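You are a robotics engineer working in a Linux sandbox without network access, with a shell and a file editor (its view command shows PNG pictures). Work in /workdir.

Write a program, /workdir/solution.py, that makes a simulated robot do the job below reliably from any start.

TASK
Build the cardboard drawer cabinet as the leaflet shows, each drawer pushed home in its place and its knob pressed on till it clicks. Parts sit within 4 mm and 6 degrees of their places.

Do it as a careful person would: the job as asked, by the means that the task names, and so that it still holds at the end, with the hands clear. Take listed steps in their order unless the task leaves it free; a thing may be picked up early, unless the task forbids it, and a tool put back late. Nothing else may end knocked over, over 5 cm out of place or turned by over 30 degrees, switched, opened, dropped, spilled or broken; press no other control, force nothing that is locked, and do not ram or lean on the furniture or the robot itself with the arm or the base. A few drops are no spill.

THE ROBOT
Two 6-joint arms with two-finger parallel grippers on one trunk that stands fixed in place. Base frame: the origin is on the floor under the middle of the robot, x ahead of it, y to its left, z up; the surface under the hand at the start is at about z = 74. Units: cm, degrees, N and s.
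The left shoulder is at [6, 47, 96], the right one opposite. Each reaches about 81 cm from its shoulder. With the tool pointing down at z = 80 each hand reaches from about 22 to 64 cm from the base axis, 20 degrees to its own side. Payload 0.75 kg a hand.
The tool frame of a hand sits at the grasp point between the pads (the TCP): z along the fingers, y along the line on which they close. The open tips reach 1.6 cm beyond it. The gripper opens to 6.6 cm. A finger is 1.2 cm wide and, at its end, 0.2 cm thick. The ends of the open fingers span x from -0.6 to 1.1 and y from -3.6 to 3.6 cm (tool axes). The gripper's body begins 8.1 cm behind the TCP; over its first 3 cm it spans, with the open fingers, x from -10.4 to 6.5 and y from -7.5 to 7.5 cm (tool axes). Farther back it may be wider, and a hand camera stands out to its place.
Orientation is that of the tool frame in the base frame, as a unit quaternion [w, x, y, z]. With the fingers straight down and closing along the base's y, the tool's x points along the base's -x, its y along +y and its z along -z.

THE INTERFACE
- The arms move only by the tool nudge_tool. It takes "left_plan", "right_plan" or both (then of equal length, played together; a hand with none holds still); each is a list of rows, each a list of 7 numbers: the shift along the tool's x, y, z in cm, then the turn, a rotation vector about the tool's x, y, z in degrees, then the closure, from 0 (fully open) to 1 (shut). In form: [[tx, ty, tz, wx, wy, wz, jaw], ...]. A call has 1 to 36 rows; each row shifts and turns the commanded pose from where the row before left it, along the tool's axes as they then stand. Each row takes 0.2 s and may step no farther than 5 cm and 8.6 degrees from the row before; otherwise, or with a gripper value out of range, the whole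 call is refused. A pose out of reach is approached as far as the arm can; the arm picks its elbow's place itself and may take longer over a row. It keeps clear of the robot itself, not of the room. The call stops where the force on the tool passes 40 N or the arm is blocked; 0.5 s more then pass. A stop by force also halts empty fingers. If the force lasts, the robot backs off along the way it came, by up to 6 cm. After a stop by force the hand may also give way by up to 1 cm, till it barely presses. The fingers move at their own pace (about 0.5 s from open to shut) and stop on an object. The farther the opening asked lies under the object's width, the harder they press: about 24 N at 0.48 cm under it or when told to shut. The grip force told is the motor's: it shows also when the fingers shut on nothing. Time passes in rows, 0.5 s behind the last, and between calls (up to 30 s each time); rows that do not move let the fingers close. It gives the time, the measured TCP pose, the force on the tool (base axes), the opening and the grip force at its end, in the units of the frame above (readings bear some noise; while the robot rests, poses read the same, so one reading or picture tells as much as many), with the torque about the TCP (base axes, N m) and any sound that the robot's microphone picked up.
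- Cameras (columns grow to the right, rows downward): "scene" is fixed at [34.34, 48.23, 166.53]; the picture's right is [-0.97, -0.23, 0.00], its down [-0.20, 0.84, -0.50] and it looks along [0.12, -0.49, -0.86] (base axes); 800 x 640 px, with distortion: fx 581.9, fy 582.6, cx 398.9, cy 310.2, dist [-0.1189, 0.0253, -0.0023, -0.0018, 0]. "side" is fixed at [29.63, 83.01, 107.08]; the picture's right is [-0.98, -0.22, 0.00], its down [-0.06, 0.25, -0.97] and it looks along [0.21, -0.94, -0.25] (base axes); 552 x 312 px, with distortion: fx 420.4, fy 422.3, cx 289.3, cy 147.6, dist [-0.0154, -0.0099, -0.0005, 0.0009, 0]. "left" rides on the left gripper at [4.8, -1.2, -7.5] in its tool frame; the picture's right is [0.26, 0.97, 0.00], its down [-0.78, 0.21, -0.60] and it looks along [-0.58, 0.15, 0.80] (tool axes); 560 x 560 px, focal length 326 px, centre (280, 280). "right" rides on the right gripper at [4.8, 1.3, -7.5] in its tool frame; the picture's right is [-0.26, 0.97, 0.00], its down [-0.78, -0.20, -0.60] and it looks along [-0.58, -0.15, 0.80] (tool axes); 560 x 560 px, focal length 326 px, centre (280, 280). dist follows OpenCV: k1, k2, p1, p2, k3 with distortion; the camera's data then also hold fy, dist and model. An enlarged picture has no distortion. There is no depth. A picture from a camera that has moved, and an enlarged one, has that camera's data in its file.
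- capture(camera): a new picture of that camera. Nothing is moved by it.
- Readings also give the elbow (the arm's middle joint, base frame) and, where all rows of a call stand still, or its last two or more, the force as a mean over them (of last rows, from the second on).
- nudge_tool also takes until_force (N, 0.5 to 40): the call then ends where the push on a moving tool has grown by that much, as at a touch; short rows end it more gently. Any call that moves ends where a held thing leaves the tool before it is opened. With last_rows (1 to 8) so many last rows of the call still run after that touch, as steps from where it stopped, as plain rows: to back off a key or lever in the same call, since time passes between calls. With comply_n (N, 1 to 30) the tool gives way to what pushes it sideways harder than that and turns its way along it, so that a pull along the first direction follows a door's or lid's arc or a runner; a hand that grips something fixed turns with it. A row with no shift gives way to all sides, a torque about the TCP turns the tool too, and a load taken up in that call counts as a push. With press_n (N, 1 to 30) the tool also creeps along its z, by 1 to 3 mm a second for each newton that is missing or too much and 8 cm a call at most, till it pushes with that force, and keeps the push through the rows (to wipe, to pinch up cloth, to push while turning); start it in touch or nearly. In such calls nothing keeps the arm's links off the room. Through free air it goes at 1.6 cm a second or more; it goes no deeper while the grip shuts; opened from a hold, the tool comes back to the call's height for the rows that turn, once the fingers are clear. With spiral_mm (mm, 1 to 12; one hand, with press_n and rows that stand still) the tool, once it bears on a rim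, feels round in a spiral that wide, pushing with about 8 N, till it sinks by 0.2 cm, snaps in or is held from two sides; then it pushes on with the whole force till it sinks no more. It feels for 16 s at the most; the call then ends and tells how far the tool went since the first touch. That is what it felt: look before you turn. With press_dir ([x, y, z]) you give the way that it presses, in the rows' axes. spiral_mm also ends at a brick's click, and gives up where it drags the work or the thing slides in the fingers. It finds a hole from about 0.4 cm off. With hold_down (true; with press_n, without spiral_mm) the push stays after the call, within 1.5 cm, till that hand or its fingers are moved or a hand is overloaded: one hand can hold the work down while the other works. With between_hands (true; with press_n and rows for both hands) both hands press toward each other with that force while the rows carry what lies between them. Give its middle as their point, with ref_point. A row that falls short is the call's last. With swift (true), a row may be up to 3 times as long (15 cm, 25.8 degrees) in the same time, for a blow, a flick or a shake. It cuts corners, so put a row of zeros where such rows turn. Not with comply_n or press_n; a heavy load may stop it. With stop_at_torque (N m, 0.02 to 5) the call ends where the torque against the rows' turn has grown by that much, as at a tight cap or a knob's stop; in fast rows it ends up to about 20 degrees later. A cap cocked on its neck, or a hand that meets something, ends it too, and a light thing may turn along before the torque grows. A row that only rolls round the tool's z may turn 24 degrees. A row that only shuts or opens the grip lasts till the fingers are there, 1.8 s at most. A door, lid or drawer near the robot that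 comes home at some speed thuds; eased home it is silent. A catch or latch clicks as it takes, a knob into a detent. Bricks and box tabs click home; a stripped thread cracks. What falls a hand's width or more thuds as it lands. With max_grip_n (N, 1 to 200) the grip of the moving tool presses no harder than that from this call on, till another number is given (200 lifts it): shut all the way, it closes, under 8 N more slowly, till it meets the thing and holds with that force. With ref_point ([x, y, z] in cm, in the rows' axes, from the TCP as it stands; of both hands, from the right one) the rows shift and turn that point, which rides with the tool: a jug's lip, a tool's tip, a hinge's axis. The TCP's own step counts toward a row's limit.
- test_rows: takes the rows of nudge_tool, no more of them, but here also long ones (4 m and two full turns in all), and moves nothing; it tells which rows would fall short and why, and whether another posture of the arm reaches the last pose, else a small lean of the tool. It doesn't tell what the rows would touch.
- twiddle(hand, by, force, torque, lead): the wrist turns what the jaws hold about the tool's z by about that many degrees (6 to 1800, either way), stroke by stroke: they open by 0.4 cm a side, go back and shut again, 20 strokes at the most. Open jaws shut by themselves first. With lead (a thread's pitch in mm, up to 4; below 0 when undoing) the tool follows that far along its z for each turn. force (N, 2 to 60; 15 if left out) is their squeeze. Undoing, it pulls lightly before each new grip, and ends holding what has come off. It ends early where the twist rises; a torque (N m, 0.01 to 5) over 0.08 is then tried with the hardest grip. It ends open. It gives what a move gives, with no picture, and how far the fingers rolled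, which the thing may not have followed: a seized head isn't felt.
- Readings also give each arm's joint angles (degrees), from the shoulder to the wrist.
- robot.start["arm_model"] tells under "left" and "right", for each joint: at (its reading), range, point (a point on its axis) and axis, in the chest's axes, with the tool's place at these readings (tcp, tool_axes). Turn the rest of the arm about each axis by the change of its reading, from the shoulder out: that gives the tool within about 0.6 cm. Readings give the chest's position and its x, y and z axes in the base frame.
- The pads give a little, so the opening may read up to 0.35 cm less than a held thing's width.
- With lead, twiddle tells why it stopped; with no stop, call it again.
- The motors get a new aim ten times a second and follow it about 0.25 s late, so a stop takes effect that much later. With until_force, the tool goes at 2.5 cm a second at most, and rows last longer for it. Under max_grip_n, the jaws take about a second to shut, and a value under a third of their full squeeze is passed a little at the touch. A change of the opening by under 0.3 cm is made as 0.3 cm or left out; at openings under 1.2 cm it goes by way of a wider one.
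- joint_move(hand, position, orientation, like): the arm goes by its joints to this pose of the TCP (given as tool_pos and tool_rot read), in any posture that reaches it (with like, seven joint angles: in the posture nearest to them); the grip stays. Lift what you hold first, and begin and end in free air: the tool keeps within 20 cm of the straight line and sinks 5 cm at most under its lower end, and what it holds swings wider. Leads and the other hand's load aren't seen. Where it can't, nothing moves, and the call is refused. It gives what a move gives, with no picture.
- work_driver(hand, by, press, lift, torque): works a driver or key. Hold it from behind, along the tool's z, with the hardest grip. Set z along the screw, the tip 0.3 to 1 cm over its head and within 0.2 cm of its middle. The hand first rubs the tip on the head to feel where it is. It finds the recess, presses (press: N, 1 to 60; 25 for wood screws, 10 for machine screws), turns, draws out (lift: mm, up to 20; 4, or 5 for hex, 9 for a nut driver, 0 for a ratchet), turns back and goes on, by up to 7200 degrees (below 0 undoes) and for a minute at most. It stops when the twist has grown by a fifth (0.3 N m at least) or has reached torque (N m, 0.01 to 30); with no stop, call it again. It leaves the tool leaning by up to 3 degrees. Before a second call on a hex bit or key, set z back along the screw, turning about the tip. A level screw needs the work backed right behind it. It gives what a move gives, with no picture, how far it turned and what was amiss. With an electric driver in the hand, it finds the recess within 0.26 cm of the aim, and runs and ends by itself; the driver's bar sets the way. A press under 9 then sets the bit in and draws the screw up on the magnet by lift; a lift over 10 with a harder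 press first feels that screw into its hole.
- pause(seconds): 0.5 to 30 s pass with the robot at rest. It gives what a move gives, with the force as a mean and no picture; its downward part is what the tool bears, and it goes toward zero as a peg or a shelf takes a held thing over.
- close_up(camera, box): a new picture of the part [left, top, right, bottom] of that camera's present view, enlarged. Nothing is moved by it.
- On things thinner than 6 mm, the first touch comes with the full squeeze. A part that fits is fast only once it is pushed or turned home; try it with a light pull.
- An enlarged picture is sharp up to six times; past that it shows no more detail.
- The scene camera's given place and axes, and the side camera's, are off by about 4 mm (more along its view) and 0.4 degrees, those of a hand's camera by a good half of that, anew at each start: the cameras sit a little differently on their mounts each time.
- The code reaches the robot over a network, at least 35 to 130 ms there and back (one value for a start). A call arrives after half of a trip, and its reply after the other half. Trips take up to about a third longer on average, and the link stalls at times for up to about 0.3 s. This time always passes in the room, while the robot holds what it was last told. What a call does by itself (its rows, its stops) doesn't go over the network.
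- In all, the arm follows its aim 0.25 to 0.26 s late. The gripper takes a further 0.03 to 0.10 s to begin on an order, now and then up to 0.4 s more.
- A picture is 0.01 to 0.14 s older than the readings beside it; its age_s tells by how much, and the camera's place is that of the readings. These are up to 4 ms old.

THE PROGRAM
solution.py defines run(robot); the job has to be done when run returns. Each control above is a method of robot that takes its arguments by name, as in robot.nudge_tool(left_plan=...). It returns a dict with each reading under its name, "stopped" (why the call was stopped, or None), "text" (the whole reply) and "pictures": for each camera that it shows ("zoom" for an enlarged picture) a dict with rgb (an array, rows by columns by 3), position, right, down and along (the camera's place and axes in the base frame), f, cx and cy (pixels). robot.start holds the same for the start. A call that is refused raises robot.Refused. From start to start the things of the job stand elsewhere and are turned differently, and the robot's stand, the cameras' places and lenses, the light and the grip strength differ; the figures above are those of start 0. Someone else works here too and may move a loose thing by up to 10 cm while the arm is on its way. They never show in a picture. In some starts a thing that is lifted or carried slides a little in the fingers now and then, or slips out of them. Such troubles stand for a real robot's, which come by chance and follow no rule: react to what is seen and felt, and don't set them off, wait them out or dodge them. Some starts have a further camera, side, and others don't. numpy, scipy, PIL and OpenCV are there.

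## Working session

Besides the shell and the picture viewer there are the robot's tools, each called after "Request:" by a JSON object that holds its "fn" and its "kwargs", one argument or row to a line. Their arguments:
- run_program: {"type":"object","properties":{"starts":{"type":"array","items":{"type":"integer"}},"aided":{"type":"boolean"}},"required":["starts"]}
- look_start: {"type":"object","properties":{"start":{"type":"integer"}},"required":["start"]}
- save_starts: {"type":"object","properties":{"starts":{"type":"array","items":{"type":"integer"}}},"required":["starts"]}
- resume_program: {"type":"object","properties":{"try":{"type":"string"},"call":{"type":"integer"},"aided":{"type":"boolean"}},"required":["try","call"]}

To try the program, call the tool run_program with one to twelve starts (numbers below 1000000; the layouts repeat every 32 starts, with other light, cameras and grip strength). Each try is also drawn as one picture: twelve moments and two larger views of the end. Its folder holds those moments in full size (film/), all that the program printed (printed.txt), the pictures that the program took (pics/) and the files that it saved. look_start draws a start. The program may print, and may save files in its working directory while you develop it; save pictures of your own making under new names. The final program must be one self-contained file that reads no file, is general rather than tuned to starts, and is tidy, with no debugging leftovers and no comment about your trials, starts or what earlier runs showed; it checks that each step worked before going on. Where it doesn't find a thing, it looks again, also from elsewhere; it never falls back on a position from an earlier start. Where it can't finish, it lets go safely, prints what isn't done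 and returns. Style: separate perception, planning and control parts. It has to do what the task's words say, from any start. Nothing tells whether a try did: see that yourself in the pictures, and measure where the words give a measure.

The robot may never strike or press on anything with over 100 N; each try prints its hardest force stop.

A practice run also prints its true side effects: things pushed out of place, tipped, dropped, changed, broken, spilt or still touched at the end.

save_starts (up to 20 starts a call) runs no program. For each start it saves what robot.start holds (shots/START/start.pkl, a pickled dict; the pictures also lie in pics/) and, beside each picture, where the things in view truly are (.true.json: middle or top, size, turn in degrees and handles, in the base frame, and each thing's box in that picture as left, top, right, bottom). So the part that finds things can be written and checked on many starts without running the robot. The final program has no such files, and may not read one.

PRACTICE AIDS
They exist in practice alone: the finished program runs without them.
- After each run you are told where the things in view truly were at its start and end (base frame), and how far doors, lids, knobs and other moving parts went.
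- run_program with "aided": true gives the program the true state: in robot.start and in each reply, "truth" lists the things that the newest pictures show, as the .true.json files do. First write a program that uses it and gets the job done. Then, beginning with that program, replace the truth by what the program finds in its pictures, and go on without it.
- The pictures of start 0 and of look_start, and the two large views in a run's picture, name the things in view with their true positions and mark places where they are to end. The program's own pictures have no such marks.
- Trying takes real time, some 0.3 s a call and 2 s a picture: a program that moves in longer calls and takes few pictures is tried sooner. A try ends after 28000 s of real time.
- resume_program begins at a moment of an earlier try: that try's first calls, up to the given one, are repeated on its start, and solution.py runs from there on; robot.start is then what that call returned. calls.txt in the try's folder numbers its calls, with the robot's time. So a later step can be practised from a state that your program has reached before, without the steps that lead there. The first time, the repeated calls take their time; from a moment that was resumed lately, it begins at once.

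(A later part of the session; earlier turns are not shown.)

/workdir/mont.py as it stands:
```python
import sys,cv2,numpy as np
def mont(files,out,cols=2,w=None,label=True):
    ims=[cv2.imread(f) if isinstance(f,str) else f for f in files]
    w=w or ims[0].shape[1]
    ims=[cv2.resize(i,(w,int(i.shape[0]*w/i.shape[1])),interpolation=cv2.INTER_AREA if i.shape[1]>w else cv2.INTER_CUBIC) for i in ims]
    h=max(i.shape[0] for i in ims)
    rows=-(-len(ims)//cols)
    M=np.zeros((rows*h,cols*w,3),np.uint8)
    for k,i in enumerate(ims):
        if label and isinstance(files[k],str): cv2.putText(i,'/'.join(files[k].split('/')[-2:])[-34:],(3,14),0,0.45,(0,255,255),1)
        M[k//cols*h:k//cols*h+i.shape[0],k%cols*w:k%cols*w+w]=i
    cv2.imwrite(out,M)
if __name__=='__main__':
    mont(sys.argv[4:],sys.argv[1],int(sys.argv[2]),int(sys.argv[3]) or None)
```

```bash
cd /workdir; sed -n '1126,1185p' runs/020_start0/log.txt | cut -c1-170
```

```text
== blue drawer t=660 call=535 real=1208
  route pick r w0.48 tilt0 c0.0 | put down r w0.48 tilt0 c0.0,r w0.48 tilt29 c0.4[ 37. -12.  82.] | fit r w0.48 tilt60 c0.9 0.7s
 pick blue drawer  t=660 call=535 real=1209
   #257 right blue drawer s0.72 n430 c0.82 ok [-0.08 -0.21  0.08] [ 0.2  0.2 -0.1]
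    settle 0.34 -> 0.09 in 1
   #258 right blue drawer s0.66 n441 c0.82 ok [ 0.   -0.06 -0.  ] [ 0.1  0.1 -0. ]
    settle 0.09 -> 0.09 in 0
  close_on right blue drawer  t=669 call=541 real=1225
    shut 0.37 of 0.48 off [ 0.07  0.   -0.1 ]
   #259 right blue drawer(held) s0.65 n435 c0.83 ok [-0.03  0.01  0.07] [-0.1 -0.2 -0.1]
  route put down r w0.48 tilt0 c0.0,r w0.48 tilt29 c0.4[ 37. -12.  82.] | fit r w0.48 tilt60 c0.9 0.3s
 put_down blue drawer  t=673 call=544 real=1236
   #260 right blue drawer(held) s0.66 n434 c0.79 ok [-0.01 -0.01 -0.02] [ 0.  -0.  -0.1]
   #261 scene blue drawer(held) s0.53 n411 c0.55 ok [-0.08  0.09 -0.11] [ 0.1 -0.   0.4]
   #262 side blue drawer(held) s0.58 n340 c0.76 ok [ 0.05 -0.16 -0.01] [-0.1  0.  -0.2]
    settle 0.22 -> 0.17 in 1
   #263 right blue drawer s0.80 n427 c0.73 ok [0.13 0.15 0.04] [-0.3  0.3  0.2]
   #264 scene blue drawer s0.53 n438 c0.65 ok [-0.03  0.04  0.03] [-0.2 -0.   0.3]
  route pick r w0.48 tilt30 c0.4 | fit r w0.48 tilt60 c0.9 0.4s
 pick blue drawer  t=688 call=555 real=1273
   #265 right blue drawer s0.87 n190 c0.80 ok [-0.02  0.    0.05] [ 0.1 -0.1 -0.2]
    settle 0.29 -> 0.09 in 1
   #266 right blue drawer s0.84 n179 c0.74 ok [ 0.02  0.02 -0.02] [ 0.3  0.1 -0.1]
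    settle 0.19 -> 0.16 in 2
  close_on right blue drawer  t=697 call=563 real=1290
!! SETBACK the right hand shut to 0.0 cm on the blue drawer t=701 call=566
  TRUTH plinth [50.4, -2.3, 75.7] -90.0 wall[ 9.6 -0.4 11. ] y0 t180; wall[ 3.2 -0.3 11. ] y0 t0; wall[-3.2 -0.4 11. ] y0 t0; wall[-9.6 -0.5 11. ] y0 t0; wall[ 9.6 -0.3  
  BELIEF deck[ 0.03  0.05 -0.02] back[-0.02  0.05 -0.03] roof[ 0.08  0.18 -0.05]
== blue drawer t=701 call=566 real=1298
  route pick l w0.48 tilt40 c1.1 | fit l w0.48 tilt50 c0.8 0.4s
 pick blue drawer  t=701 call=566 real=1298
   #267 left blue drawer s0.83 n242 c0.79 ok [ 0.27 -0.07 -0.21] [-0.2  0.3 -0.1]
    settle 0.21 -> 0.15 in 1
   #268 left blue drawer s0.82 n252 c0.89 ok [ 0.05 -0.01 -0.03] [0.2 0.1 0.1]
    settle 0.37 -> 0.07 in 1
  close_on left blue drawer  t=714 call=574 real=1321
!! SETBACK the left hand shut to 0.0 cm on the blue drawer t=718 call=577
  TRUTH plinth [50.4, -2.3, 75.7] -90.0 wall[ 9.6 -0.4 11. ] y0 t180; wall[ 3.2 -0.3 11. ] y0 t0; wall[-3.2 -0.4 11. ] y0 t0; wall[-9.6 -0.5 11. ] y0 t0; wall[ 9.6 -0.3  
  BELIEF deck[ 0.03  0.05 -0.02] back[-0.02  0.05 -0.03] roof[ 0.08  0.17 -0.05]
== blue drawer t=718 call=577 real=1327
  route pick l w0.48 tilt40 c0.9 | fit l w0.48 tilt56 c1.2F 0.5s
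 pick blue drawer  t=718 call=577 real=1328
   #269 left blue drawer s0.73 n346 c0.83 ok [ 0.35 -0.06 -0.15] [-0.2 -0.3  0.1]
    settle 0.18 -> 0.13 in 1
   #270 left blue drawer s0.77 n280 c0.88 ok [ 0.02  0.01 -0.01] [ 0.2 -0.   0. ]
    settle 0.05 -> 0.05 in 0
  close_on left blue drawer  t=734 call=584 real=1349
!! SETBACK the left hand shut to 0.0 cm on the blue drawer t=738 call=587
  TRUTH plinth [50.4, -2.3, 75.7] -90.0 wall[ 9.6 -0.4 11. ] y0 t180; wall[ 3.2 -0.3 11. ] y0 t0; wall[-3.2 -0.4 11. ] y0 t0; wall[-9.6 -0.5 11. ] y0 t0; wall[ 9.6 -0.3  
  BELIEF deck[ 0.03  0.05 -0.02] back[-0.02  0.05 -0.03] roof[ 0.08  0.17 -0.05]
== blue drawer t=738 call=587 real=1354
  route pick r w0.48 tilt30 c0.4 | fit r w0.48 tilt60 c0.9 0.5s
 pick blue drawer  t=738 call=587 real=1354
   #271 right blue drawer s0.06 n327 c0.54 NO [ 0.38 -0.24 -0.04] [-0.2  0.2 -0.3]
   #271 right blue drawer s0.68 n403 c0.74 ok [ 0.8   0.08 -1.  ] [-0.2 -5.4 -0.2]
    settle 0.20 -> 0.12 in 1
   #272 right blue drawer s0.77 n180 c0.73 ok [ 0.03 -0.01 -0.02] [ 0.1  0.  -0.3]
    settle 0.21 -> 0.13 in 2
  close_on right blue drawer  t=758 call=596 real=1379
    shut 0.35 of 0.48 off [ 0.04  0.   -0.01]
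```

```bash
cd /workdir; python mont.py v/m.png 3 560 runs/020_start0/o/258.jpg runs/020_start0/o/266.jpg runs/020_start0/o/268.jpg runs/020_start0/o/270.jpg runs/020_start0/o/271.jpg runs/020_start0/o/272.jpg; grep -E "^(56[0-6]|57[1-7]) " runs/020_start0/moves.txt | cut -c1-220
```

```text
561 right n 5 q [ 59.3  44.9  68.2 -24.1  86.8 -41.3] dq [-0.7 -0.1  5.1 -0.5 -4.8  0.5] lead [-0.1  0.4  0.4 -0.2 -0.1  0.1] at [ 37.  -10.8  84.1] F [0.1, 2.5, 1.8]
562 right n 2 q [ 59.2  45.4  67.  -24.1  87.5 -41.2] dq [-0.1  0.4 -1.2 -0.   0.7  0. ] lead [-0.1  0.1  0.1 -0.1  0.   0.1] at [ 37.2 -10.6  84.2] F [-4.4, -7.4, 0.6]
563 right n 2 q [ 59.2  45.   67.5 -24.3  87.2 -41.1] dq [ 0.  -0.3  0.5 -0.2 -0.3  0.1] lead [-0.1 -1.5  0.7  0.  -0.3 -0.1] at [ 37.2 -10.7  84.3] F [4.7, 8.6, -3.0]
564 right n 1 q [ 59.1  44.9  67.5 -24.3  87.2 -41.2] dq [-0.  -0.1  0.  -0.1  0.  -0.1] lead [-0.1 -1.3  0.7  0.1 -0.3  0.1] at [ 37.2 -10.8  84.4] F [1.7, 2.9, -1.9]
565 right n 1 q [ 59.1  44.8  67.6 -24.3  87.1 -41.2] dq [-0.  -0.1  0.1  0.1 -0.1 -0. ] lead [-0.1 -1.3  0.6 -0.  -0.2  0.1] at [ 37.2 -10.8  84.4] F [4.5, 6.9, -1.2]
566 right n 7 q [ 61.   45.2  58.4 -23.9  96.  -43.2] dq [ 1.9  0.4 -9.1  0.4  8.9 -2. ] lead [ 0.2  0.3 -0.2  0.2  0.2 -0.3] at [36.5 -8.6 88.7] F [-4.2, -8.2, 0.9]
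571 left n 2 q [ -58.4   41.2   75.   -21.5   23.1 -154.6] dq [ 0.  -0.  -0.  -1.  -0.4  0.9] lead [ 0.4 -1.7  1.8  0.2 -1.   0. ] at [37.3 -9.4 86.8] F [4.0, -5.8, -1.6]
573 left n 5 q [ -58.5   45.8   70.2  -20.1   23.5 -156.1] dq [-0.3  4.6 -4.7  1.9  0.3 -2.1] lead [ 0.3 -0.2  0.6 -0.3 -0.1  0.3] at [ 38.  -10.6  84.8] F [-4.6, 7.3, 1.1]
574 left n 2 q [ -58.7   46.1   69.   -19.9   24.7 -156.3] dq [-0.2  0.4 -1.2  0.2  1.2 -0.2] lead [ 0.3 -0.4  1.1 -0.5 -0.7  0.5] at [ 37.9 -10.9  84.9] F [-4.4, 7.3, 1.7]
575 left n 1 q [ -58.7   46.1   68.9  -19.9   24.3 -156.4] dq [-0.   0.  -0.1 -0.  -0.4 -0.1] lead [ 0.3 -0.4  1.2 -0.5 -0.3  0.6] at [ 38. -11.  85.] F [-0.6, 1.0, 3.1]
576 left n 1 q [ -58.7   46.1   68.9  -20.    24.3 -156.4] dq [ 0.   0.   0.  -0.1 -0.   0.1] lead [ 0.3 -0.4  1.2 -0.3 -0.3  0.6] at [ 38. -11.  85.] F [-2.4, 2.7, 2.1]
577 left n 7 q [ -58.    37.    78.9  -21.2   24.  -154.7] dq [ 0.7 -9.1 10.  -1.1 -0.4  1.7] lead [ 0.7 -2.1  1.6 -0.6 -0.5  0.6] at [36.8 -8.  88.5] F [4.5, -7.0, -2.7]
```

View /workdir/v/m.png

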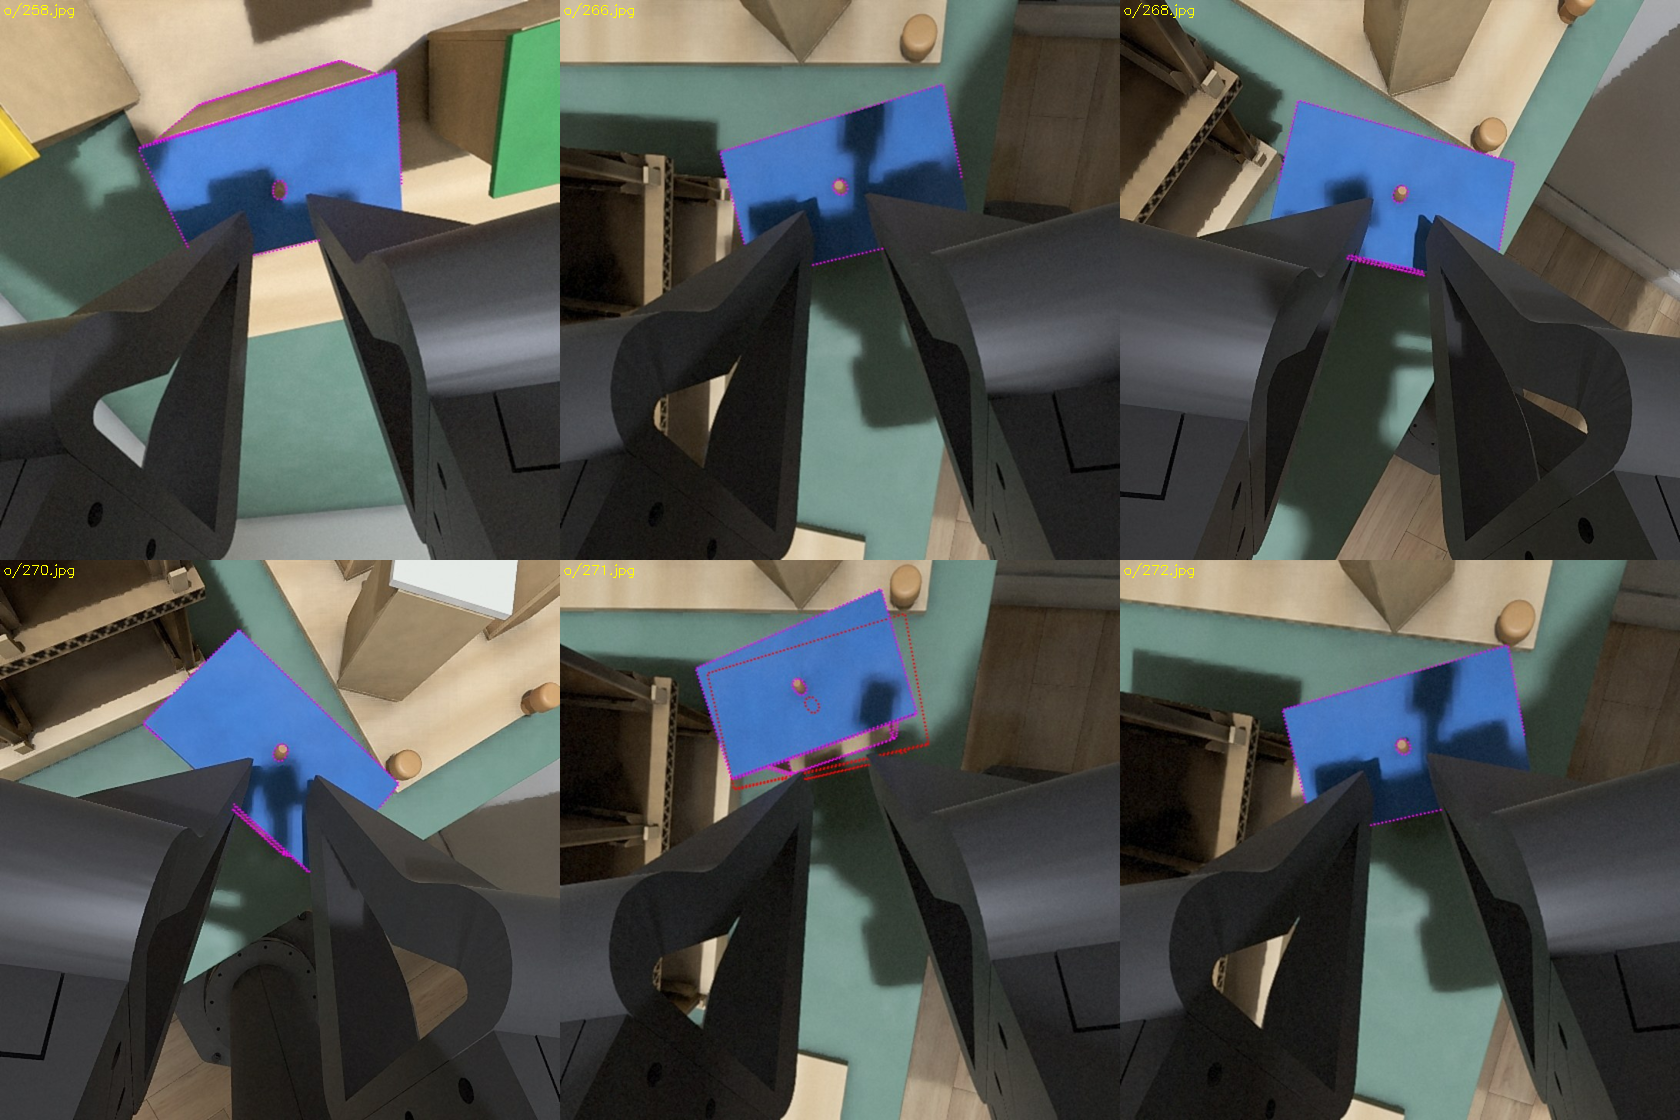

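```bash
cd /workdir; sed -n '2720,3380p' runs/020_start0/log.txt | grep -v "^   #" | cut -c1-200 | head -90
```

```text
== blue knob t=1286 call=1047 real=2544
  route pick r w1.72 tilt32 c0.3 | fit r w1.72 tilt64 c1.0F 0.4s
  route pick r w1.72 tilt32 c0.3 | fit r w1.72 tilt64 c1.0F 0.4s
 pick knob  t=1286 call=1047 real=2545
    settle 0.36 -> 0.19 in 1
    settle 0.11 -> 0.11 in 0
  close_on right knob  t=1296 call=1053 real=2557
    shut 1.56 of 1.72 off [-0.11  0.   -0.04]
  route fit r w1.72 tilt63 c0.8F 0.2s
 fit knob blue knob  t=1299 call=1056 real=2561
  post_watcher  knob  t=1306 call=1057 real=2569
    watcher ['left', 'right'] [25. 18. 87.]
      surprise 48
      surprise 39
      surprise 37
      surprise 46
      surprise 42
      surprise 51
      surprise 34
      surprise 42
      surprise 44
      surprise 67
      surprise 28
      surprise 71
      surprise 43
    settle 0.30 -> 0.04 in 1
      surprise 70
      surprise 70
      surprise 48
    settle 0.09 -> 0.12 in 5
 holding_down  t=1324 call=1073 real=2614
    bear left lead [ 0.   1.1  0.8  0.6  0.9 -0. ] moved [-0.12  0.37 -0.07] turned [-0.3  0.9  0.3] F [0.3, -0.5, 10.6]
    bear left lead [ 0.   2.3  1.6  1.4  2.  -0. ] moved [-0.24  0.53 -0.16] turned [-0.6  1.7  0.7] F [4.9, -5.7, 22.9]
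    bear left lead [ 0.   3.6  2.5  2.2  3.1 -0. ] moved [-0.45  0.73 -0.31] turned [-0.6  2.5  0.9] F [4.5, -6.6, 31.2]
      surprise 25
      surprise 28
      surprise 32
      surprise 57
      surprise 31
      surprise 26
      surprise 42
      surprise 29
      surprise 63
      surprise 28
      surprise 76
    settle 0.07 -> 0.08 in 4
      surprise 52
      surprise 52
      surprise 103
      surprise 105
      surprise 68
      surprise 63
      surprise 56
      surprise 40
      surprise 38
      surprise 71
      surprise 33
      surprise 71
    settle 0.10 -> 0.06 in 3
   advance from [ 0.03 -0.95  0.04  0.  ] call=1096
      surprise 47
      surprise 72
      surprise 72
      surprise 55
      surprise 45
      surprise 38
      surprise 31
      surprise 67
      surprise 85
   advanced to [-0.49 -0.82 -0.05  0.  ] turn [-2.6  0.3  2.5] short 0.86 asked [-0.   -0.25 -0.  ]
      surprise 46
      surprise 42
      surprise 57
      surprise 64
      surprise 58
      surprise 34
      surprise 64
      surprise 29
      surprise 28
      surprise 71
      surprise 97
      surprise 28
    settle 0.05 -> 0.09 in 5
   advance from [-0.03 -1.02 -0.08  0.  ] call=1111
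      surprise 51
      surprise 84
      surprise 69
      surprise 49
      surprise 34
      surprise 28
```

```bash
cd /workdir; sed -n '2720,3380p' runs/020_start0/log.txt | grep -E "advance|bear|heard|STOP" | cut -c1-200 | sed -n '4,40p'; sed -n '2720,3380p' runs/020_start0/log.txt | grep -B1 -E "surprise" | grep "#" | awk '{print $2,$3,$4,$5}' | sed 's/ s0.*//' | sort | uniq -c | sort -rn | head; grep -n "advance from" runs/020_start0/log.txt | tail -4;  sed -n '2720,3380p' runs/020_start0/log.txt | grep -E "knob\(held\)" | cut -c1-120 | head -30
```

```text
   advance from [ 0.03 -0.95  0.04  0.  ] call=1096
   advanced to [-0.49 -0.82 -0.05  0.  ] turn [-2.6  0.3  2.5] short 0.86 asked [-0.   -0.25 -0.  ]
   advance from [-0.03 -1.02 -0.08  0.  ] call=1111
   advanced to [ 0.01 -0.27 -0.09  0.  ] turn [-1.8  0.2  5.8] short 0.30 asked [-0.   -0.25 -0.  ]
    bear right lead [-2.  -0.1 -0.1 -0.5 -0.5  0. ] moved [-0.01 -0.02  0.08] turned [-0.  -0.1 -0.3] F [-5.0, 0.9, -5.3]
   t=1382 right   heard: snap
    bear right lead [-3.9 -0.1 -0.2 -1.  -1.   0. ] moved [ 0.14 -0.09  0.2 ] turned [ 0.  -0.3 -0.9] F [-9.3, -0.6, -4.4]
    bear right lead [-5.9 -0.2 -0.3 -1.4 -1.5  0. ] moved [ 0.17 -0.08  0.24] turned [-0.  -0.4 -0.7] F [-11.3, 4.4, -7.5]
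    bear right lead [-5.9 -0.2 -0.5 -2.5 -1.4 -0. ] moved [ 0.41 -0.17  0.42] turned [-0.2 -0.7 -1.2] F [-14.6, 0.9, -8.7]
    bear right lead [-5.9 -0.3 -0.6 -3.6 -1.3 -0.1] moved [ 0.63 -0.21  0.55] turned [-0.6 -1.1 -1.8] F [-15.7, -3.7, -7.1]
    bear right lead [-5.9 -0.4 -0.8 -4.7 -1.1 -0.1] moved [ 1.   -0.28  0.72] turned [-1.  -1.4 -2.2] F [-16.8, -5.0, -8.3]
    bear right lead [ 0.  -0.5 -1.1 -8.   1.1 -0.3] moved [1.16 0.08 0.75] turned [-2.6 -0.7 -4.9] F [-11.1, -18.0, -3.7]
    bear right lead [0. 0. 0. 0. 0. 0.] moved [-0.03 -0.04 -0.01] turned [-0.2 -0.1 -0.1] F [2.0, 3.9, -3.8]
    bear left lead [0. 0. 0. 0. 0. 0.] moved [ 0.09 -0.12  0.31] turned [-0.1 -0.5  0. ] F [-0.1, 0.1, 4.8]
     20 right knob(held)
     14 left roof
      8 side blue drawer
      6 side knob(held)
      6 scene deck
      4 scene roof
      4 left back
      3 scene knob(held)
      3 right blue drawer
      2 side back
2511:   advance from [ 0.05 -5.31  0.26  0.  ] call=990
2688:   advance from [ 0.04  0.67 -0.07  0.  ] call=1037
2996:   advance from [ 0.03 -0.95  0.04  0.  ] call=1096
3139:   advance from [-0.03 -1.02 -0.08  0.  ] call=1111
   #505 right knob(held) s0.60 n57 c0.79 ok [ 0.02  0.13 -0.42] [-0.4  0.2  0. ]
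   #506 left knob(held) s0.51 n28 c0.76 ok [ 0.19  0.05 -0.23] [-1.4 -0.7  0. ]
   #507 right knob(held) s0.60 n51 c0.75 ok [ 0.04 -0.05  0.41] [-0.3 -0.3 -0. ]
   #508 scene knob(held) s0.56 n77 c0.68 ok [-0.03 -0.03 -0.14] [ 0.7 -1.1 -0. ]
   #509 side knob(held) s0.48 n54 c0.76 ok [ 0.01  0.08 -0.04] [-0.4 -0.5  1.6]
   #509 side knob(held) s0.52 n57 c0.75 ok [ 0.11  0.1  -0.28] [-2.1 -2.3  4.7]
   #506 left knob(held) s0.50 n28 c0.77 ok [ 0.14 -0.04  0.  ] [-0.1 -1.5 -0.1]
   #507 right knob(held) s0.57 n53 c0.75 ok [ 0.01 -0.1   0.39] [-1.1  0.   0.8]
   #508 scene knob(held) s0.46 n124 c0.69 ok [ 0.01 -0.05 -0.03] [ 0.4 -1.9  2.5]
   #509 side knob(held) s0.52 n56 c0.73 ok [ 0.04  0.06 -0.02] [0.3 0.1 2.8]
   #506 left knob(held) s0.56 n27 c0.78 ok [ 0.14  0.05 -0.29] [-2.4 -2.1 -0. ]
   #507 right knob(held) s0.60 n54 c0.75 ok [ 0.03 -0.09  0.44] [-1.1 -0.4  1.1]
   #508 scene knob(held) s0.59 n120 c0.68 ok [-0.05 -0.05 -0.07] [ 0.8 -1.7 -0.4]
   #509 side knob(held) s0.49 n56 c0.75 ok [ 0.02  0.09 -0.01] [0.2 0.1 3.5]
   #506 left knob(held) s0.58 n29 c0.78 ok [0.07 0.01 0.02] [ 0.  -0.  -0.3]
   #510 left knob(held) s0.39 n24 c0.80 ok [ 0.11  0.03 -0.04] [-0.3 -0.3 -0. ]
   #511 right knob(held) s0.50 n53 c0.81 ok [-0.   -0.04  0.41] [-0.4 -0.3 -0. ]
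   #510 left knob(held) s0.43 n24 c0.81 ok [ 0.07  0.03 -0.11] [-2.5 -1.2  0. ]
   #511 right knob(held) s0.55 n55 c0.80 ok [ 0.02 -0.09  0.44] [-1.8 -1.4  0.5]
   #510 left knob(held) s0.45 n24 c0.80 ok [0.05 0.01 0.01] [ 0.3 -0.7 -0.1]
   #511 right knob(held) s0.61 n52 c0.79 ok [ 0.08 -0.03  0.52] [ 0.4 -0.4  0.3]
   #510 left knob(held) s0.15 n24 c0.62 NO [ 0.06 -0.04 -0.1 ] [-1.4 -0.3 -0.1]
   #511 right knob(held) s0.62 n52 c0.79 ok [0.01 0.   0.01] [ 0.1 -0.3  0.1]
   #512 left knob(held) s0.50 n24 c0.77 ok [ 0.07 -0.    0.01] [-0.2 -0.2  0. ]
   #513 right knob(held) s0.53 n52 c0.81 ok [-0.04 -0.04  0.4 ] [-0.3 -0.4  0. ]
   #513 right knob(held) s0.64 n51 c0.80 ok [ 0.02 -0.05  0.55] [ 0.9  0.2 -0.4]
   #512 left knob(held) s0.19 n23 c0.62 NO [ 0.07 -0.09 -0.11] [-0.7 -0.1  0. ]
   #513 right knob(held) s0.64 n51 c0.79 ok [-0. -0.  0.] [-0.   0.1 -0.2]
   #512 left knob(held) s0.55 n24 c0.76 ok [ 0.08 -0.    0.02] [-1.  -1.1  0.2]
   #513 right knob(held) s0.58 n53 c0.80 ok [-0.05 -0.06  0.38] [-1.9 -0.6  1. ]
```

```bash
cd /workdir; ls runs/020_start0 | grep -v ck_; grep -h "heard" runs/020_start*/log.txt | sed 's/.*heard/heard/' | sort | uniq -c; grep -E "TRUTH" runs/020_start0/log.txt | tail -7 | cut -c1-900 | sed 's/wall\[[^;]*;//g'; python mont.py v/m.png 3 560 runs/020_start0/o/506.jpg runs/020_start0/o/507.jpg runs/020_start0/o/509.jpg runs/020_start0/o/540.jpg runs/020_start0/o/541.jpg runs/020_start0/o/542.jpg; ls runs/020_start0/o | tail -1
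```

```text
calls.txt
film
film.png
log.txt
m
moves.txt
o
pics
printed.txt
settle.txt
solution.py
      1 heard: pop
      4 heard: snap
      1 heard: thud
  TRUTH plinth [50.4, -2.3, 75.7] -90.0        back[-0.1  4.6  7.9] y0 t1; deck[ 0.  -0.5  8.1] y0 t0; roof[-0.1  0.1 14.8] y0 t0; blue[-4.8 -1.1  4.6] y0 t90; green[ 4.7 -1.1  4.6] y0 t90; red[-6.4 -1.  10.8] y0 t90; yellow[-0.1 -1.  10.8] y0 t90; white[ 6.4 -1.  10.8] y0 t90
  TRUTH plinth [50.5, -2.0, 75.7] -91.0        back[-0.1  4.2  7.9] y0 t3; deck[-0.5 -1.   8.1] y0 t3; roof[-0.7 -0.8 14.8] y0 t4; blue[-4.7 -3.2  4.7] y-1 t90; green[ 4.7 -1.4  4.7] y-1 t90; red[-7.1 -1.7 10.6] y0 t93; yellow[-0.7 -1.7 10.7] y0 t93; white[ 5.7 -1.7 10.9] y0 t93
  TRUTH plinth [50.5, -2.0, 75.7] -91.0        back[-0.1  4.4  7.9] y0 t0; deck[ 0.  -0.8  8.1] y0 t0; roof[-0.4 -0.2 14.8] y0 t0; blue[-4.7 -7.3  5.5] y1 t89; green[ 4.7 -1.3  4.6] y-1 t90; red[-6.6 -1.5 10.8] y0 t90; yellow[-0.2 -1.5 10.8] y0 t90; white[ 6.2 -1.4 10.8] y0 t90
  TRUTH plinth [50.5, -2.0, 75.7] -91.0        back[-0.1  4.4  7.9] y0 t0; deck[ 0.  -0.8  8.1] y0 t0; roof[-0.4 -0.2 14.8] y0 t0; blue[-4.8 -6.7  5.2] y0 t88; green[ 4.7 -1.3  4.6] y-1 t90; red[-6.6 -1.5 10.8] y0 t90; yellow[-0.2 -1.5 10.8] y0 t90; white[ 6.2 -1.4 10.8] y0 t90
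  TRUTH plinth [50.5, -2.0, 75.7] -91.0        back[-0.1  4.4  7.9] y0 t0; deck[ 0.  -0.8  8.1] y0 t0; roof[-0.4 -0.2 14.8] y0 t0; blue[-4.8 -6.7  5.2] y0 t88; green[ 4.7 -1.3  4.6] y-1 t90; red[-6.6 -1.5 10.8] y0 t90; yellow[-0.2 -1.5 10.8] y0 t90; white[ 6.2 -1.4 10.8] y0 t90
  TRUTH plinth [50.3, -4.3, 75.7] -85.0     back[-0.1  4.5  7.9] y0 t0; deck[-10.   -1.5   8.1] y1 t2; roof[-10.6  -1.7  15.1] y0 t5; green[ 4.9 -2.2  4.6] y0 t90; yellow[-9.9 -3.1 10.8] y1 t90; white[-3.5 -3.3 11. ] y1 t90
  TRUTH plinth [50.3, -4.3, 75.7] -85.0     back[-0.1  4.9  7.9] y0 t4; deck[-10.1  -1.1   8.1] y0 t0; roof[-9.9 -0.2 15.3] y-1 t3; green[ 4.9 -2.2  4.6] y0 t90; yellow[-10.1  -2.6  10.8] y-1 t90; white[-3.6 -2.9 10.8] y0 t90
568.jpg
```

View /workdir/v/m.png

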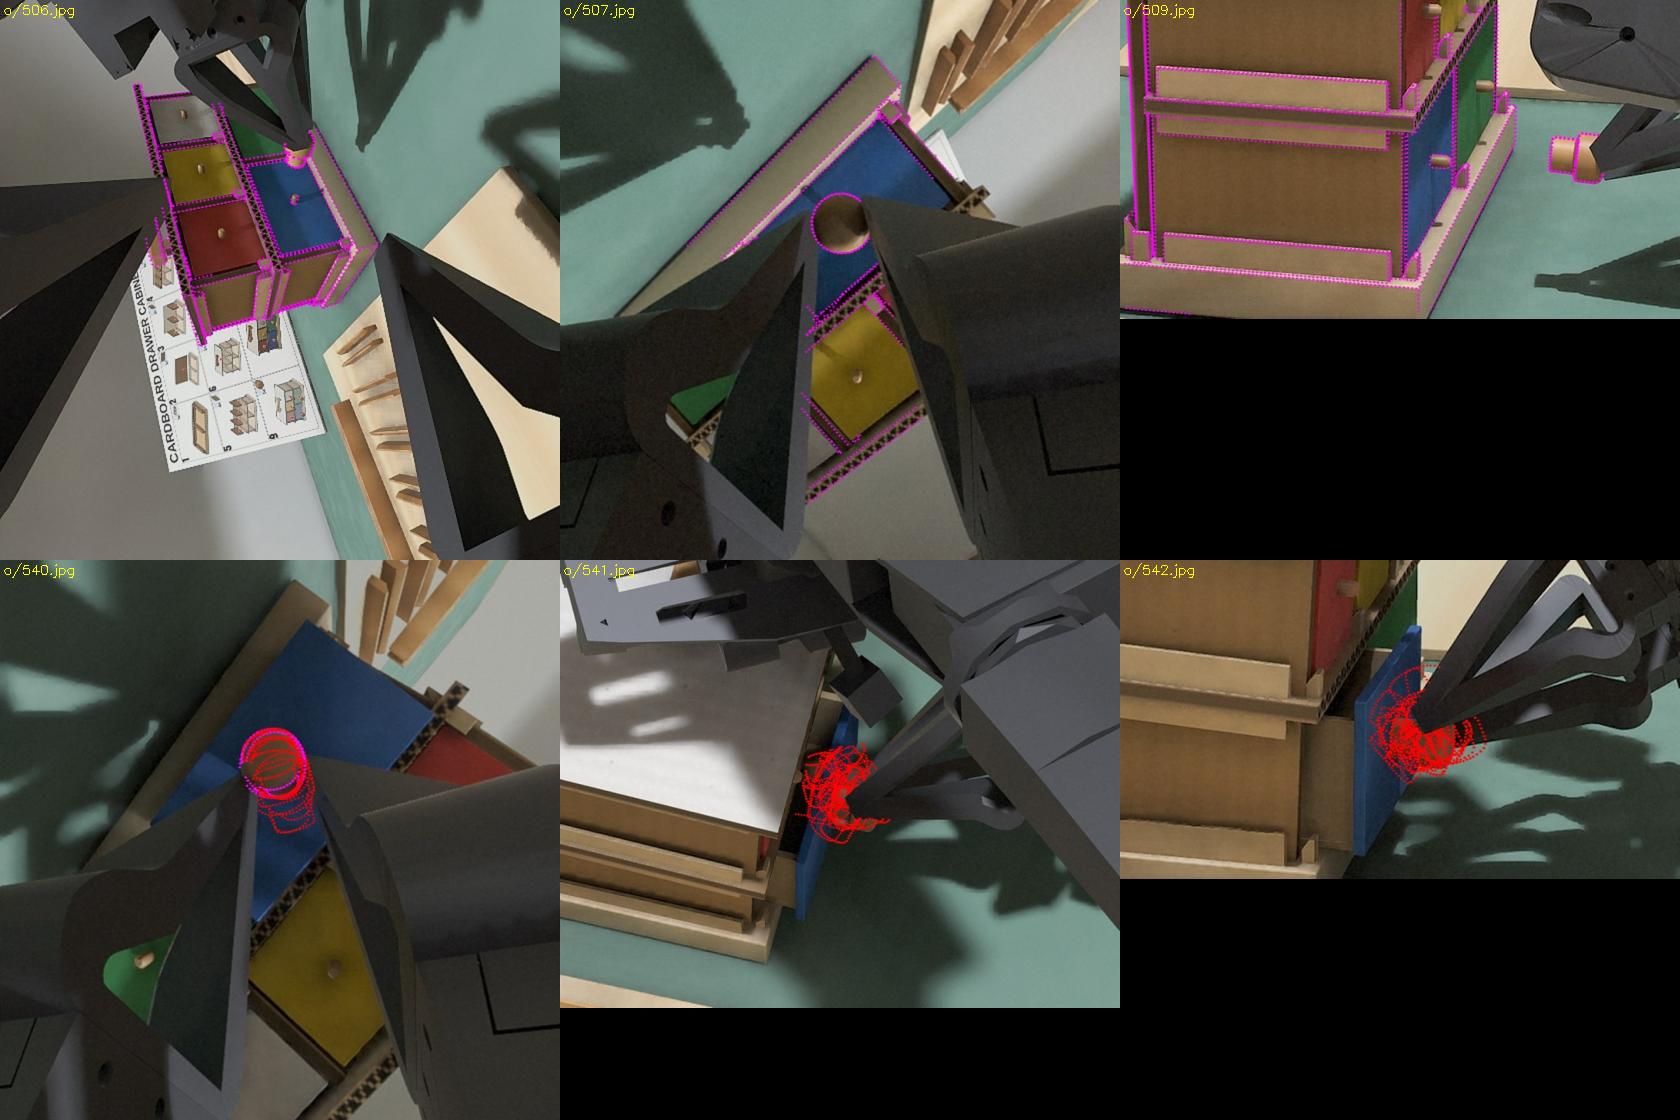

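```bash
cd /workdir; for s in 0 3 5 12; do echo "--- $s"; grep -E "heard|bear|advanced to|SETBACK|^== " runs/020_start$s/log.txt | grep -B4 -A1 "heard" | cut -c1-170; done
```

```text
--- 0
    bear left lead [ 0.   3.6  2.5  2.2  3.1 -0. ] moved [-0.45  0.73 -0.31] turned [-0.6  2.5  0.9] F [4.5, -6.6, 31.2]
   advanced to [-0.49 -0.82 -0.05  0.  ] turn [-2.6  0.3  2.5] short 0.86 asked [-0.   -0.25 -0.  ]
   advanced to [ 0.01 -0.27 -0.09  0.  ] turn [-1.8  0.2  5.8] short 0.30 asked [-0.   -0.25 -0.  ]
    bear right lead [-2.  -0.1 -0.1 -0.5 -0.5  0. ] moved [-0.01 -0.02  0.08] turned [-0.  -0.1 -0.3] F [-5.0, 0.9, -5.3]
   t=1382 right   heard: snap
    bear right lead [-3.9 -0.1 -0.2 -1.  -1.   0. ] moved [ 0.14 -0.09  0.2 ] turned [ 0.  -0.3 -0.9] F [-9.3, -0.6, -4.4]
--
!! SETBACK the knob is not to be seen in the right hand t=1413 call=1145
== blue knob t=1413 call=1145 real=3088
!! SETBACK the knob is not to be seen in the right hand t=1424 call=1155
== blue knob t=1424 call=1155 real=3138
   t=1441 right STOP stopped in row 10 (right hand): the held thing left the tool; the commanded pose is now the measured one heard: thud
!! SETBACK the knob has slipped out of the right hand t=1441 call=1156
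--- 3
    bear left lead [ 0.   2.3  1.6  1.4  1.9 -0. ] moved [-0.13  0.26 -0.1 ] turned [-0.7  1.1  1.2] F [-0.5, -0.5, 23.4]
    bear left lead [ 0.   3.5  2.5  2.1  2.9 -0. ] moved [-0.22  0.59 -0.11] turned [-1.   2.1  1.5] F [-1.3, 0.1, 31.4]
   advanced to [-0.06 -0.55 -0.02  0.  ] turn [ 0.2 -0.1 -1.7] short 0.55 asked [-0.   -0.25 -0.  ]
    bear right lead [-2.  -0.  -0.1 -1.3  0.2  0. ] moved [ 0.42 -0.12  0.05] turned [ 0.  -0.4 -0.4] F [-2.3, -0.6, -6.4]
   t=1478 right   heard: snap
    bear right lead [-4.  -0.1 -0.1 -2.7  0.4  0. ] moved [ 0.6  -0.15  0.21] turned [ 0.1 -0.8 -0.3] F [-8.2, 0.8, -9.8]
--
    bear left lead [ 0.   2.3  1.7  0.7  2.2 -0. ] moved [-0.83  1.14 -1.38] turned [0.2 4.3 0.3] F [1.3, -1.7, 1.7]
!! SETBACK the hand does not stay on the roof t=1707 call=1268
    bear left lead [0. 0. 0. 0. 0. 0.] moved [-0.05 -0.03  1.09] turned [-0.4 -0.6 -0.1] F [0.4, 0.6, -3.9]
== blue knob t=1711 call=1270 real=3955
   t=1731 right   heard: pop
!! SETBACK the knob is not where it was t=1744 call=1285
--- 5
== blue knob t=1580 call=1209 real=3578
    bear right lead [0.  1.1 0.8 0.6 0.9 0. ] moved [-0.13 -0.31 -0.06] turned [-0.3  0.6  0.5] F [-1.0, -1.6, 13.6]
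    bear right lead [0.  2.3 1.6 1.2 2.  0. ] moved [-0.23 -0.46 -0.1 ] turned [-0.6  1.2  0.4] F [2.8, 2.1, 25.1]
    bear right lead [0.  3.6 2.5 1.8 3.1 0. ] moved [-0.36 -0.67 -0.15] turned [-0.8  1.8  0.9] F [2.8, 0.4, 36.2]
   t=1662 left   heard: snap
   advanced to [ 0.14 -0.71  0.    0.  ] turn [ 1.1 -0.4 -0. ] short 0.73 asked [-0.   -0.25 -0.  ]
--- 12
== blue knob t=1334 call=990 real=2900
    bear left lead [ 0.   1.1  0.8  0.9  0.9 -0. ] moved [-0.07  0.31 -0.06] turned [-0.5  0.7  0.6] F [-0.7, 0.5, 13.9]
    bear left lead [ 0.   2.4  1.6  2.   1.9 -0. ] moved [-0.12  0.68 -0.1 ] turned [-0.9  1.7  0.9] F [1.6, -2.4, 25.0]
    bear left lead [ 0.   3.7  2.5  3.1  3.  -0. ] moved [-0.27  0.86 -0.21] turned [-1.4  2.6  1.6] F [5.3, -7.3, 35.6]
   t=1417 right   heard: snap
   advanced to [-0.01 -0.87  0.22  0.  ] turn [-3.9 -2.9 -0.5] short 0.94 asked [-0.   -0.25 -0.  ]
```

```bash
cd /workdir; for s in 5 12; do echo "--- $s"; n=$(grep -n "heard: snap" runs/020_start$s/log.txt | cut -d: -f1); sed -n "$((n-3)),\$p" runs/020_start$s/log.txt | grep -E "heard|bear|advance|SETBACK|^== |TRUTH|knob\(held|built|#.* blue drawer" | sed 's/wall\[[^;]*;//g' | cut -c1-330 | head -24; done
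```

```text
--- 5
   #619 scene knob(held) s0.00 n0 c0.00 -- [ 0.  0. -0.] [0. 0. 0.]
   #620 side knob(held) s0.00 n9 c0.00 -- [0. 0. 0.] [0. 0. 0.]
   t=1662 left   heard: snap
   #621 left blue drawer s0.20 n165 c0.77 NO [-0.15  0.02 -0.01] [ 0.1  0.1 -0.1]
   #622 right blue drawer s0.45 n55 c0.74 ok [ 0.14  0.05 -0.04] [ 0.2  0.1 -0.2]
   #623 scene blue drawer s0.66 n42 c0.64 ok [0.03 0.1  0.05] [-0.   0.1  0. ]
   #624 side blue drawer s0.68 n59 c0.51 ok [0.01 0.11 0.16] [-0.   0.2  0. ]
   #621 left blue drawer s0.63 n164 c0.80 ok [-0.18  0.09  0.23] [-0.2  0.3  1. ]
   #622 right blue drawer s0.49 n50 c0.76 ok [ 0.01 -0.06  0.01] [-0.  -0.1 -1.2]
   #623 scene blue drawer s0.66 n40 c0.64 ok [0.11 0.01 0.06] [ 0.1 -0.1  0.1]
   #624 side blue drawer s0.53 n33 c0.51 ok [-0.04  0.06  0.02] [ 0.  -0.  -0.1]
   #621 left blue drawer s0.63 n161 c0.80 ok [-0.05 -0.01  0.07] [0.1 0.  0.2]
   #622 right blue drawer s0.48 n54 c0.75 ok [0.17 0.05 0.  ] [ 0.   0.1 -0.3]
   #621 left blue drawer s0.45 n168 c0.75 ok [-0.01  0.01  0.24] [-0.2 -0.   0.2]
   #623 scene blue drawer s0.70 n49 c0.63 ok [-0.15  0.07 -0.05] [0.  0.1 0.2]
   #624 side blue drawer s0.60 n40 c0.50 ok [-0.01  0.06  0.08] [ 0.   0.1 -0. ]
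   #622 right blue drawer s0.47 n54 c0.72 ok [ 0.07 -0.04 -0.02] [ 0.   0.1 -0.1]
   #621 left knob(held) s0.46 n54 c0.81 ok [-0.03  0.01 -0.02] [-1.1  0.1  0. ]
   #622 right knob(held) s0.35 n26 c0.69 ok [-0.01 -0.02  0.18] [ 0.5  0.1 -0. ]
   #623 scene knob(held) s0.00 n0 c0.00 -- [0. 0. 0.] [0. 0. 0.]
   #624 side knob(held) s0.00 n10 c0.00 -- [0. 0. 0.] [0. 0. 0.]
   #622 right knob(held) s0.32 n26 c0.68 ok [-0.01 -0.01  0.16] [ 1.1 -0.4 -0. ]
   #621 left knob(held) s0.50 n53 c0.81 ok [-0.01  0.01 -0.11] [-2.3  1.   0.5]
   #622 right knob(held) s0.31 n27 c0.68 ok [-0.   -0.01  0.03] [ 0.7  0.1 -0.1]
--- 12
   #546 right knob(held) s0.60 n53 c0.73 ok [-0.    0.02  0.12] [1.3 1.8 0.3]
   #549 side knob(held) s0.21 n32 c0.87 NO [ 0.05 -0.08 -0.06] [ 0.  -0.1 -0.3]
   #546 right knob(held) s0.63 n52 c0.73 ok [ 0.    0.   -0.01] [ 0.3 -0.4  0.1]
   t=1417 right   heard: snap
   #550 right blue drawer s0.58 n150 c0.76 ok [-0.01 -0.02  0.09] [-0.1 -0.6  0.1]
   #551 left blue drawer s0.46 n66 c0.37 ok [-0.06 -0.    0.01] [ 0.6 -0.2  0. ]
   #552 scene blue drawer s0.00 n0 c0.00 -- [ 0. -0.  0.] [0. 0. 0.]
   #553 side blue drawer s0.49 n92 c0.48 ok [0.03 0.02 0.05] [ 0.  0. -0.]
   #550 right knob(held) s0.56 n57 c0.79 ok [-0.06  0.01 -0.07] [-1.   0.7  0.1]
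   #551 left knob(held) s0.21 n28 c0.73 NO [ 0.01 -0.   -0.03] [-0.7  0.1  0. ]
   #552 scene knob(held) s0.00 n0 c0.00 -- [0. 0. 0.] [0. 0. 0.]
   #553 side knob(held) s0.29 n29 c0.89 NO [ 0.07 -0.17  0.09] [-0.5 -0.3  0. ]
   #551 left knob(held) s0.36 n36 c0.62 ok [ 0.21 -0.38  0.02] [-2.2 -1.1 -0. ]
   #550 right knob(held) s0.02 n53 c0.59 NO [0.04 0.06 0.01] [-0.1  0.   0.5]
   #553 side knob(held) s0.17 n29 c0.75 NO [-0.09  0.06  0.03] [ 0.4  0.6 -0.1]
   #551 left knob(held) s0.38 n33 c0.62 ok [0. 0. 0.] [ 0.4  0.  -0.3]
   #553 side knob(held) s0.32 n28 c0.88 ok [ 0.08 -0.14  0.04] [-0.5 -0.7  0. ]
   #550 right knob(held) s0.57 n56 c0.79 ok [-0.11  0.13 -0.09] [-2.6 -0.8  0.6]
   #551 left knob(held) s0.37 n34 c0.63 ok [-0.06 -0.22 -0.05] [0.9 0.2 0.1]
   #553 side knob(held) s0.29 n28 c0.89 NO [ 0.01 -0.02  0.03] [0.6 0.6 0.1]
   advance from [ 0.03 -0.94 -0.02  0.  ] call=1046
   #554 right blue drawer s0.62 n146 c0.68 ok [-0.05 -0.04  0.05] [-0.1 -0.5  0.6]
   #555 left blue drawer s0.46 n64 c0.31 ok [0.1  0.02 0.02] [ 0.3  0.  -0.5]
   #556 scene blue drawer s0.00 n0 c0.00 -- [-0.  0.  0.] [0. 0. 0.]
```

```bash
cd /workdir; for s in 5 12; do echo "--- $s"; n=$(grep -n "heard: snap" runs/020_start$s/log.txt | cut -d: -f1); sed -n "$((n-200)),$((n+400))p" runs/020_start$s/log.txt | grep -E "heard|bear|advance|SETBACK|^== |TRUTH|built|settle|shut|route" | sed 's/wall\[[^;]*;//g' | cut -c1-400 | head -24; done; python mont.py v/m.png 3 560 runs/020_start12/o/546.jpg runs/020_start12/o/547.jpg runs/020_start12/o/549.jpg runs/020_start12/o/550.jpg runs/020_start12/o/551.jpg runs/020_start12/o/553.jpg
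```

```text
--- 5
    settle 0.14 -> 0.14 in 0
  route pick l w1.72 tilt29 c0.5 | fit l w1.72 tilt64 c0.7F 0.4s
    settle 0.31 -> 0.06 in 2
    settle 0.21 -> 0.12 in 2
    shut 1.62 of 1.72 off [-0.07  0.   -0.07]
  route fit l w1.72 tilt65 c0.9F 0.2s
    settle 0.19 -> 0.04 in 1
    bear right lead [0.  1.1 0.8 0.6 0.9 0. ] moved [-0.13 -0.31 -0.06] turned [-0.3  0.6  0.5] F [-1.0, -1.6, 13.6]
    bear right lead [0.  2.3 1.6 1.2 2.  0. ] moved [-0.23 -0.46 -0.1 ] turned [-0.6  1.2  0.4] F [2.8, 2.1, 25.1]
    bear right lead [0.  3.6 2.5 1.8 3.1 0. ] moved [-0.36 -0.67 -0.15] turned [-0.8  1.8  0.9] F [2.8, 0.4, 36.2]
    settle 0.29 -> 0.52 in 6
   t=1662 left   heard: snap
    settle 0.43 -> 0.26 in 6
    settle 0.16 -> 0.04 in 1
   advance from [ 0.01 -0.92  0.01  0.  ] call=1276
   advanced to [ 0.14 -0.71  0.    0.  ] turn [ 1.1 -0.4 -0. ] short 0.73 asked [-0.   -0.25 -0.  ]
!! SETBACK the left arm was stopped: stopped in row 4 (right hand): the force on the tool passed its limit at 42 N (the readings are from after the stop); the commanded pose is now the measured one t=1673 call=1282
    bear right lead [0. 0. 0. 0. 0. 0.] moved [1.48 0.53 5.26] turned [-0.3 -6.8  0.8] F [1.6, 2.3, -2.0]
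  TRUTH plinth [50.3, -8.2, 75.7] -112.0        back[0.1 4.3 7.9] y0 t179; deck[ 0.2 -0.7  8.1] y0 t1; roof[ 0.2 -0.1 14.8] y0 t1; blue[-4.8 -1.1  4.7] y0 t90; green[ 4.7 -1.3  4.6] y0 t90; red[-6.3 -1.5 10.8] y0 t91; yellow[ 0.2 -1.4 10.8] y-1 t91; white[ 6.4 -1.5 10.8] y0 t91
== blue knob t=1676 call=1284 real=3837
  route NONE 28.1s
!! SETBACK there is no way to move the knob t=1676 call=1284
  TRUTH plinth [50.3, -8.2, 75.7] -112.0        back[0.1 4.3 7.9] y0 t179; deck[ 0.2 -0.7  8.1] y0 t1; roof[ 0.2 -0.1 14.8] y0 t1; blue[-4.8 -1.1  4.7] y0 t90; green[ 4.7 -1.3  4.6] y0 t90; red[-6.3 -1.5 10.8] y0 t91; yellow[ 0.2 -1.4 10.8] y-1 t91; white[ 6.4 -1.5 10.8] y0 t91
== blue knob t=1676 call=1284 real=3865
--- 12
    settle 0.20 -> 0.12 in 3
    bear left lead [ 0.   1.1  0.8  0.9  0.9 -0. ] moved [-0.07  0.31 -0.06] turned [-0.5  0.7  0.6] F [-0.7, 0.5, 13.9]
    bear left lead [ 0.   2.4  1.6  2.   1.9 -0. ] moved [-0.12  0.68 -0.1 ] turned [-0.9  1.7  0.9] F [1.6, -2.4, 25.0]
    bear left lead [ 0.   3.7  2.5  3.1  3.  -0. ] moved [-0.27  0.86 -0.21] turned [-1.4  2.6  1.6] F [5.3, -7.3, 35.6]
    settle 0.45 -> 0.51 in 6
   t=1417 right   heard: snap
    settle 0.49 -> 0.09 in 5
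    settle 0.18 -> 0.05 in 1
   advance from [ 0.03 -0.94 -0.02  0.  ] call=1046
   advanced to [-0.01 -0.87  0.22  0.  ] turn [-3.9 -2.9 -0.5] short 0.94 asked [-0.   -0.25 -0.  ]
    settle 0.23 -> 0.08 in 4
    settle 0.17 -> 0.07 in 3
    settle 0.18 -> 0.08 in 4
   advance from [ 0.07 -0.9  -0.02  0.  ] call=1075
   advanced to [-0.02 -0.79  0.04  0.  ] turn [1.8 0.4 0.4] short 0.81 asked [-0.   -0.25 -0.  ]
    settle 0.11 -> 0.12 in 6
   advance from [ 0.09 -0.84 -0.01  0.  ] call=1091
```

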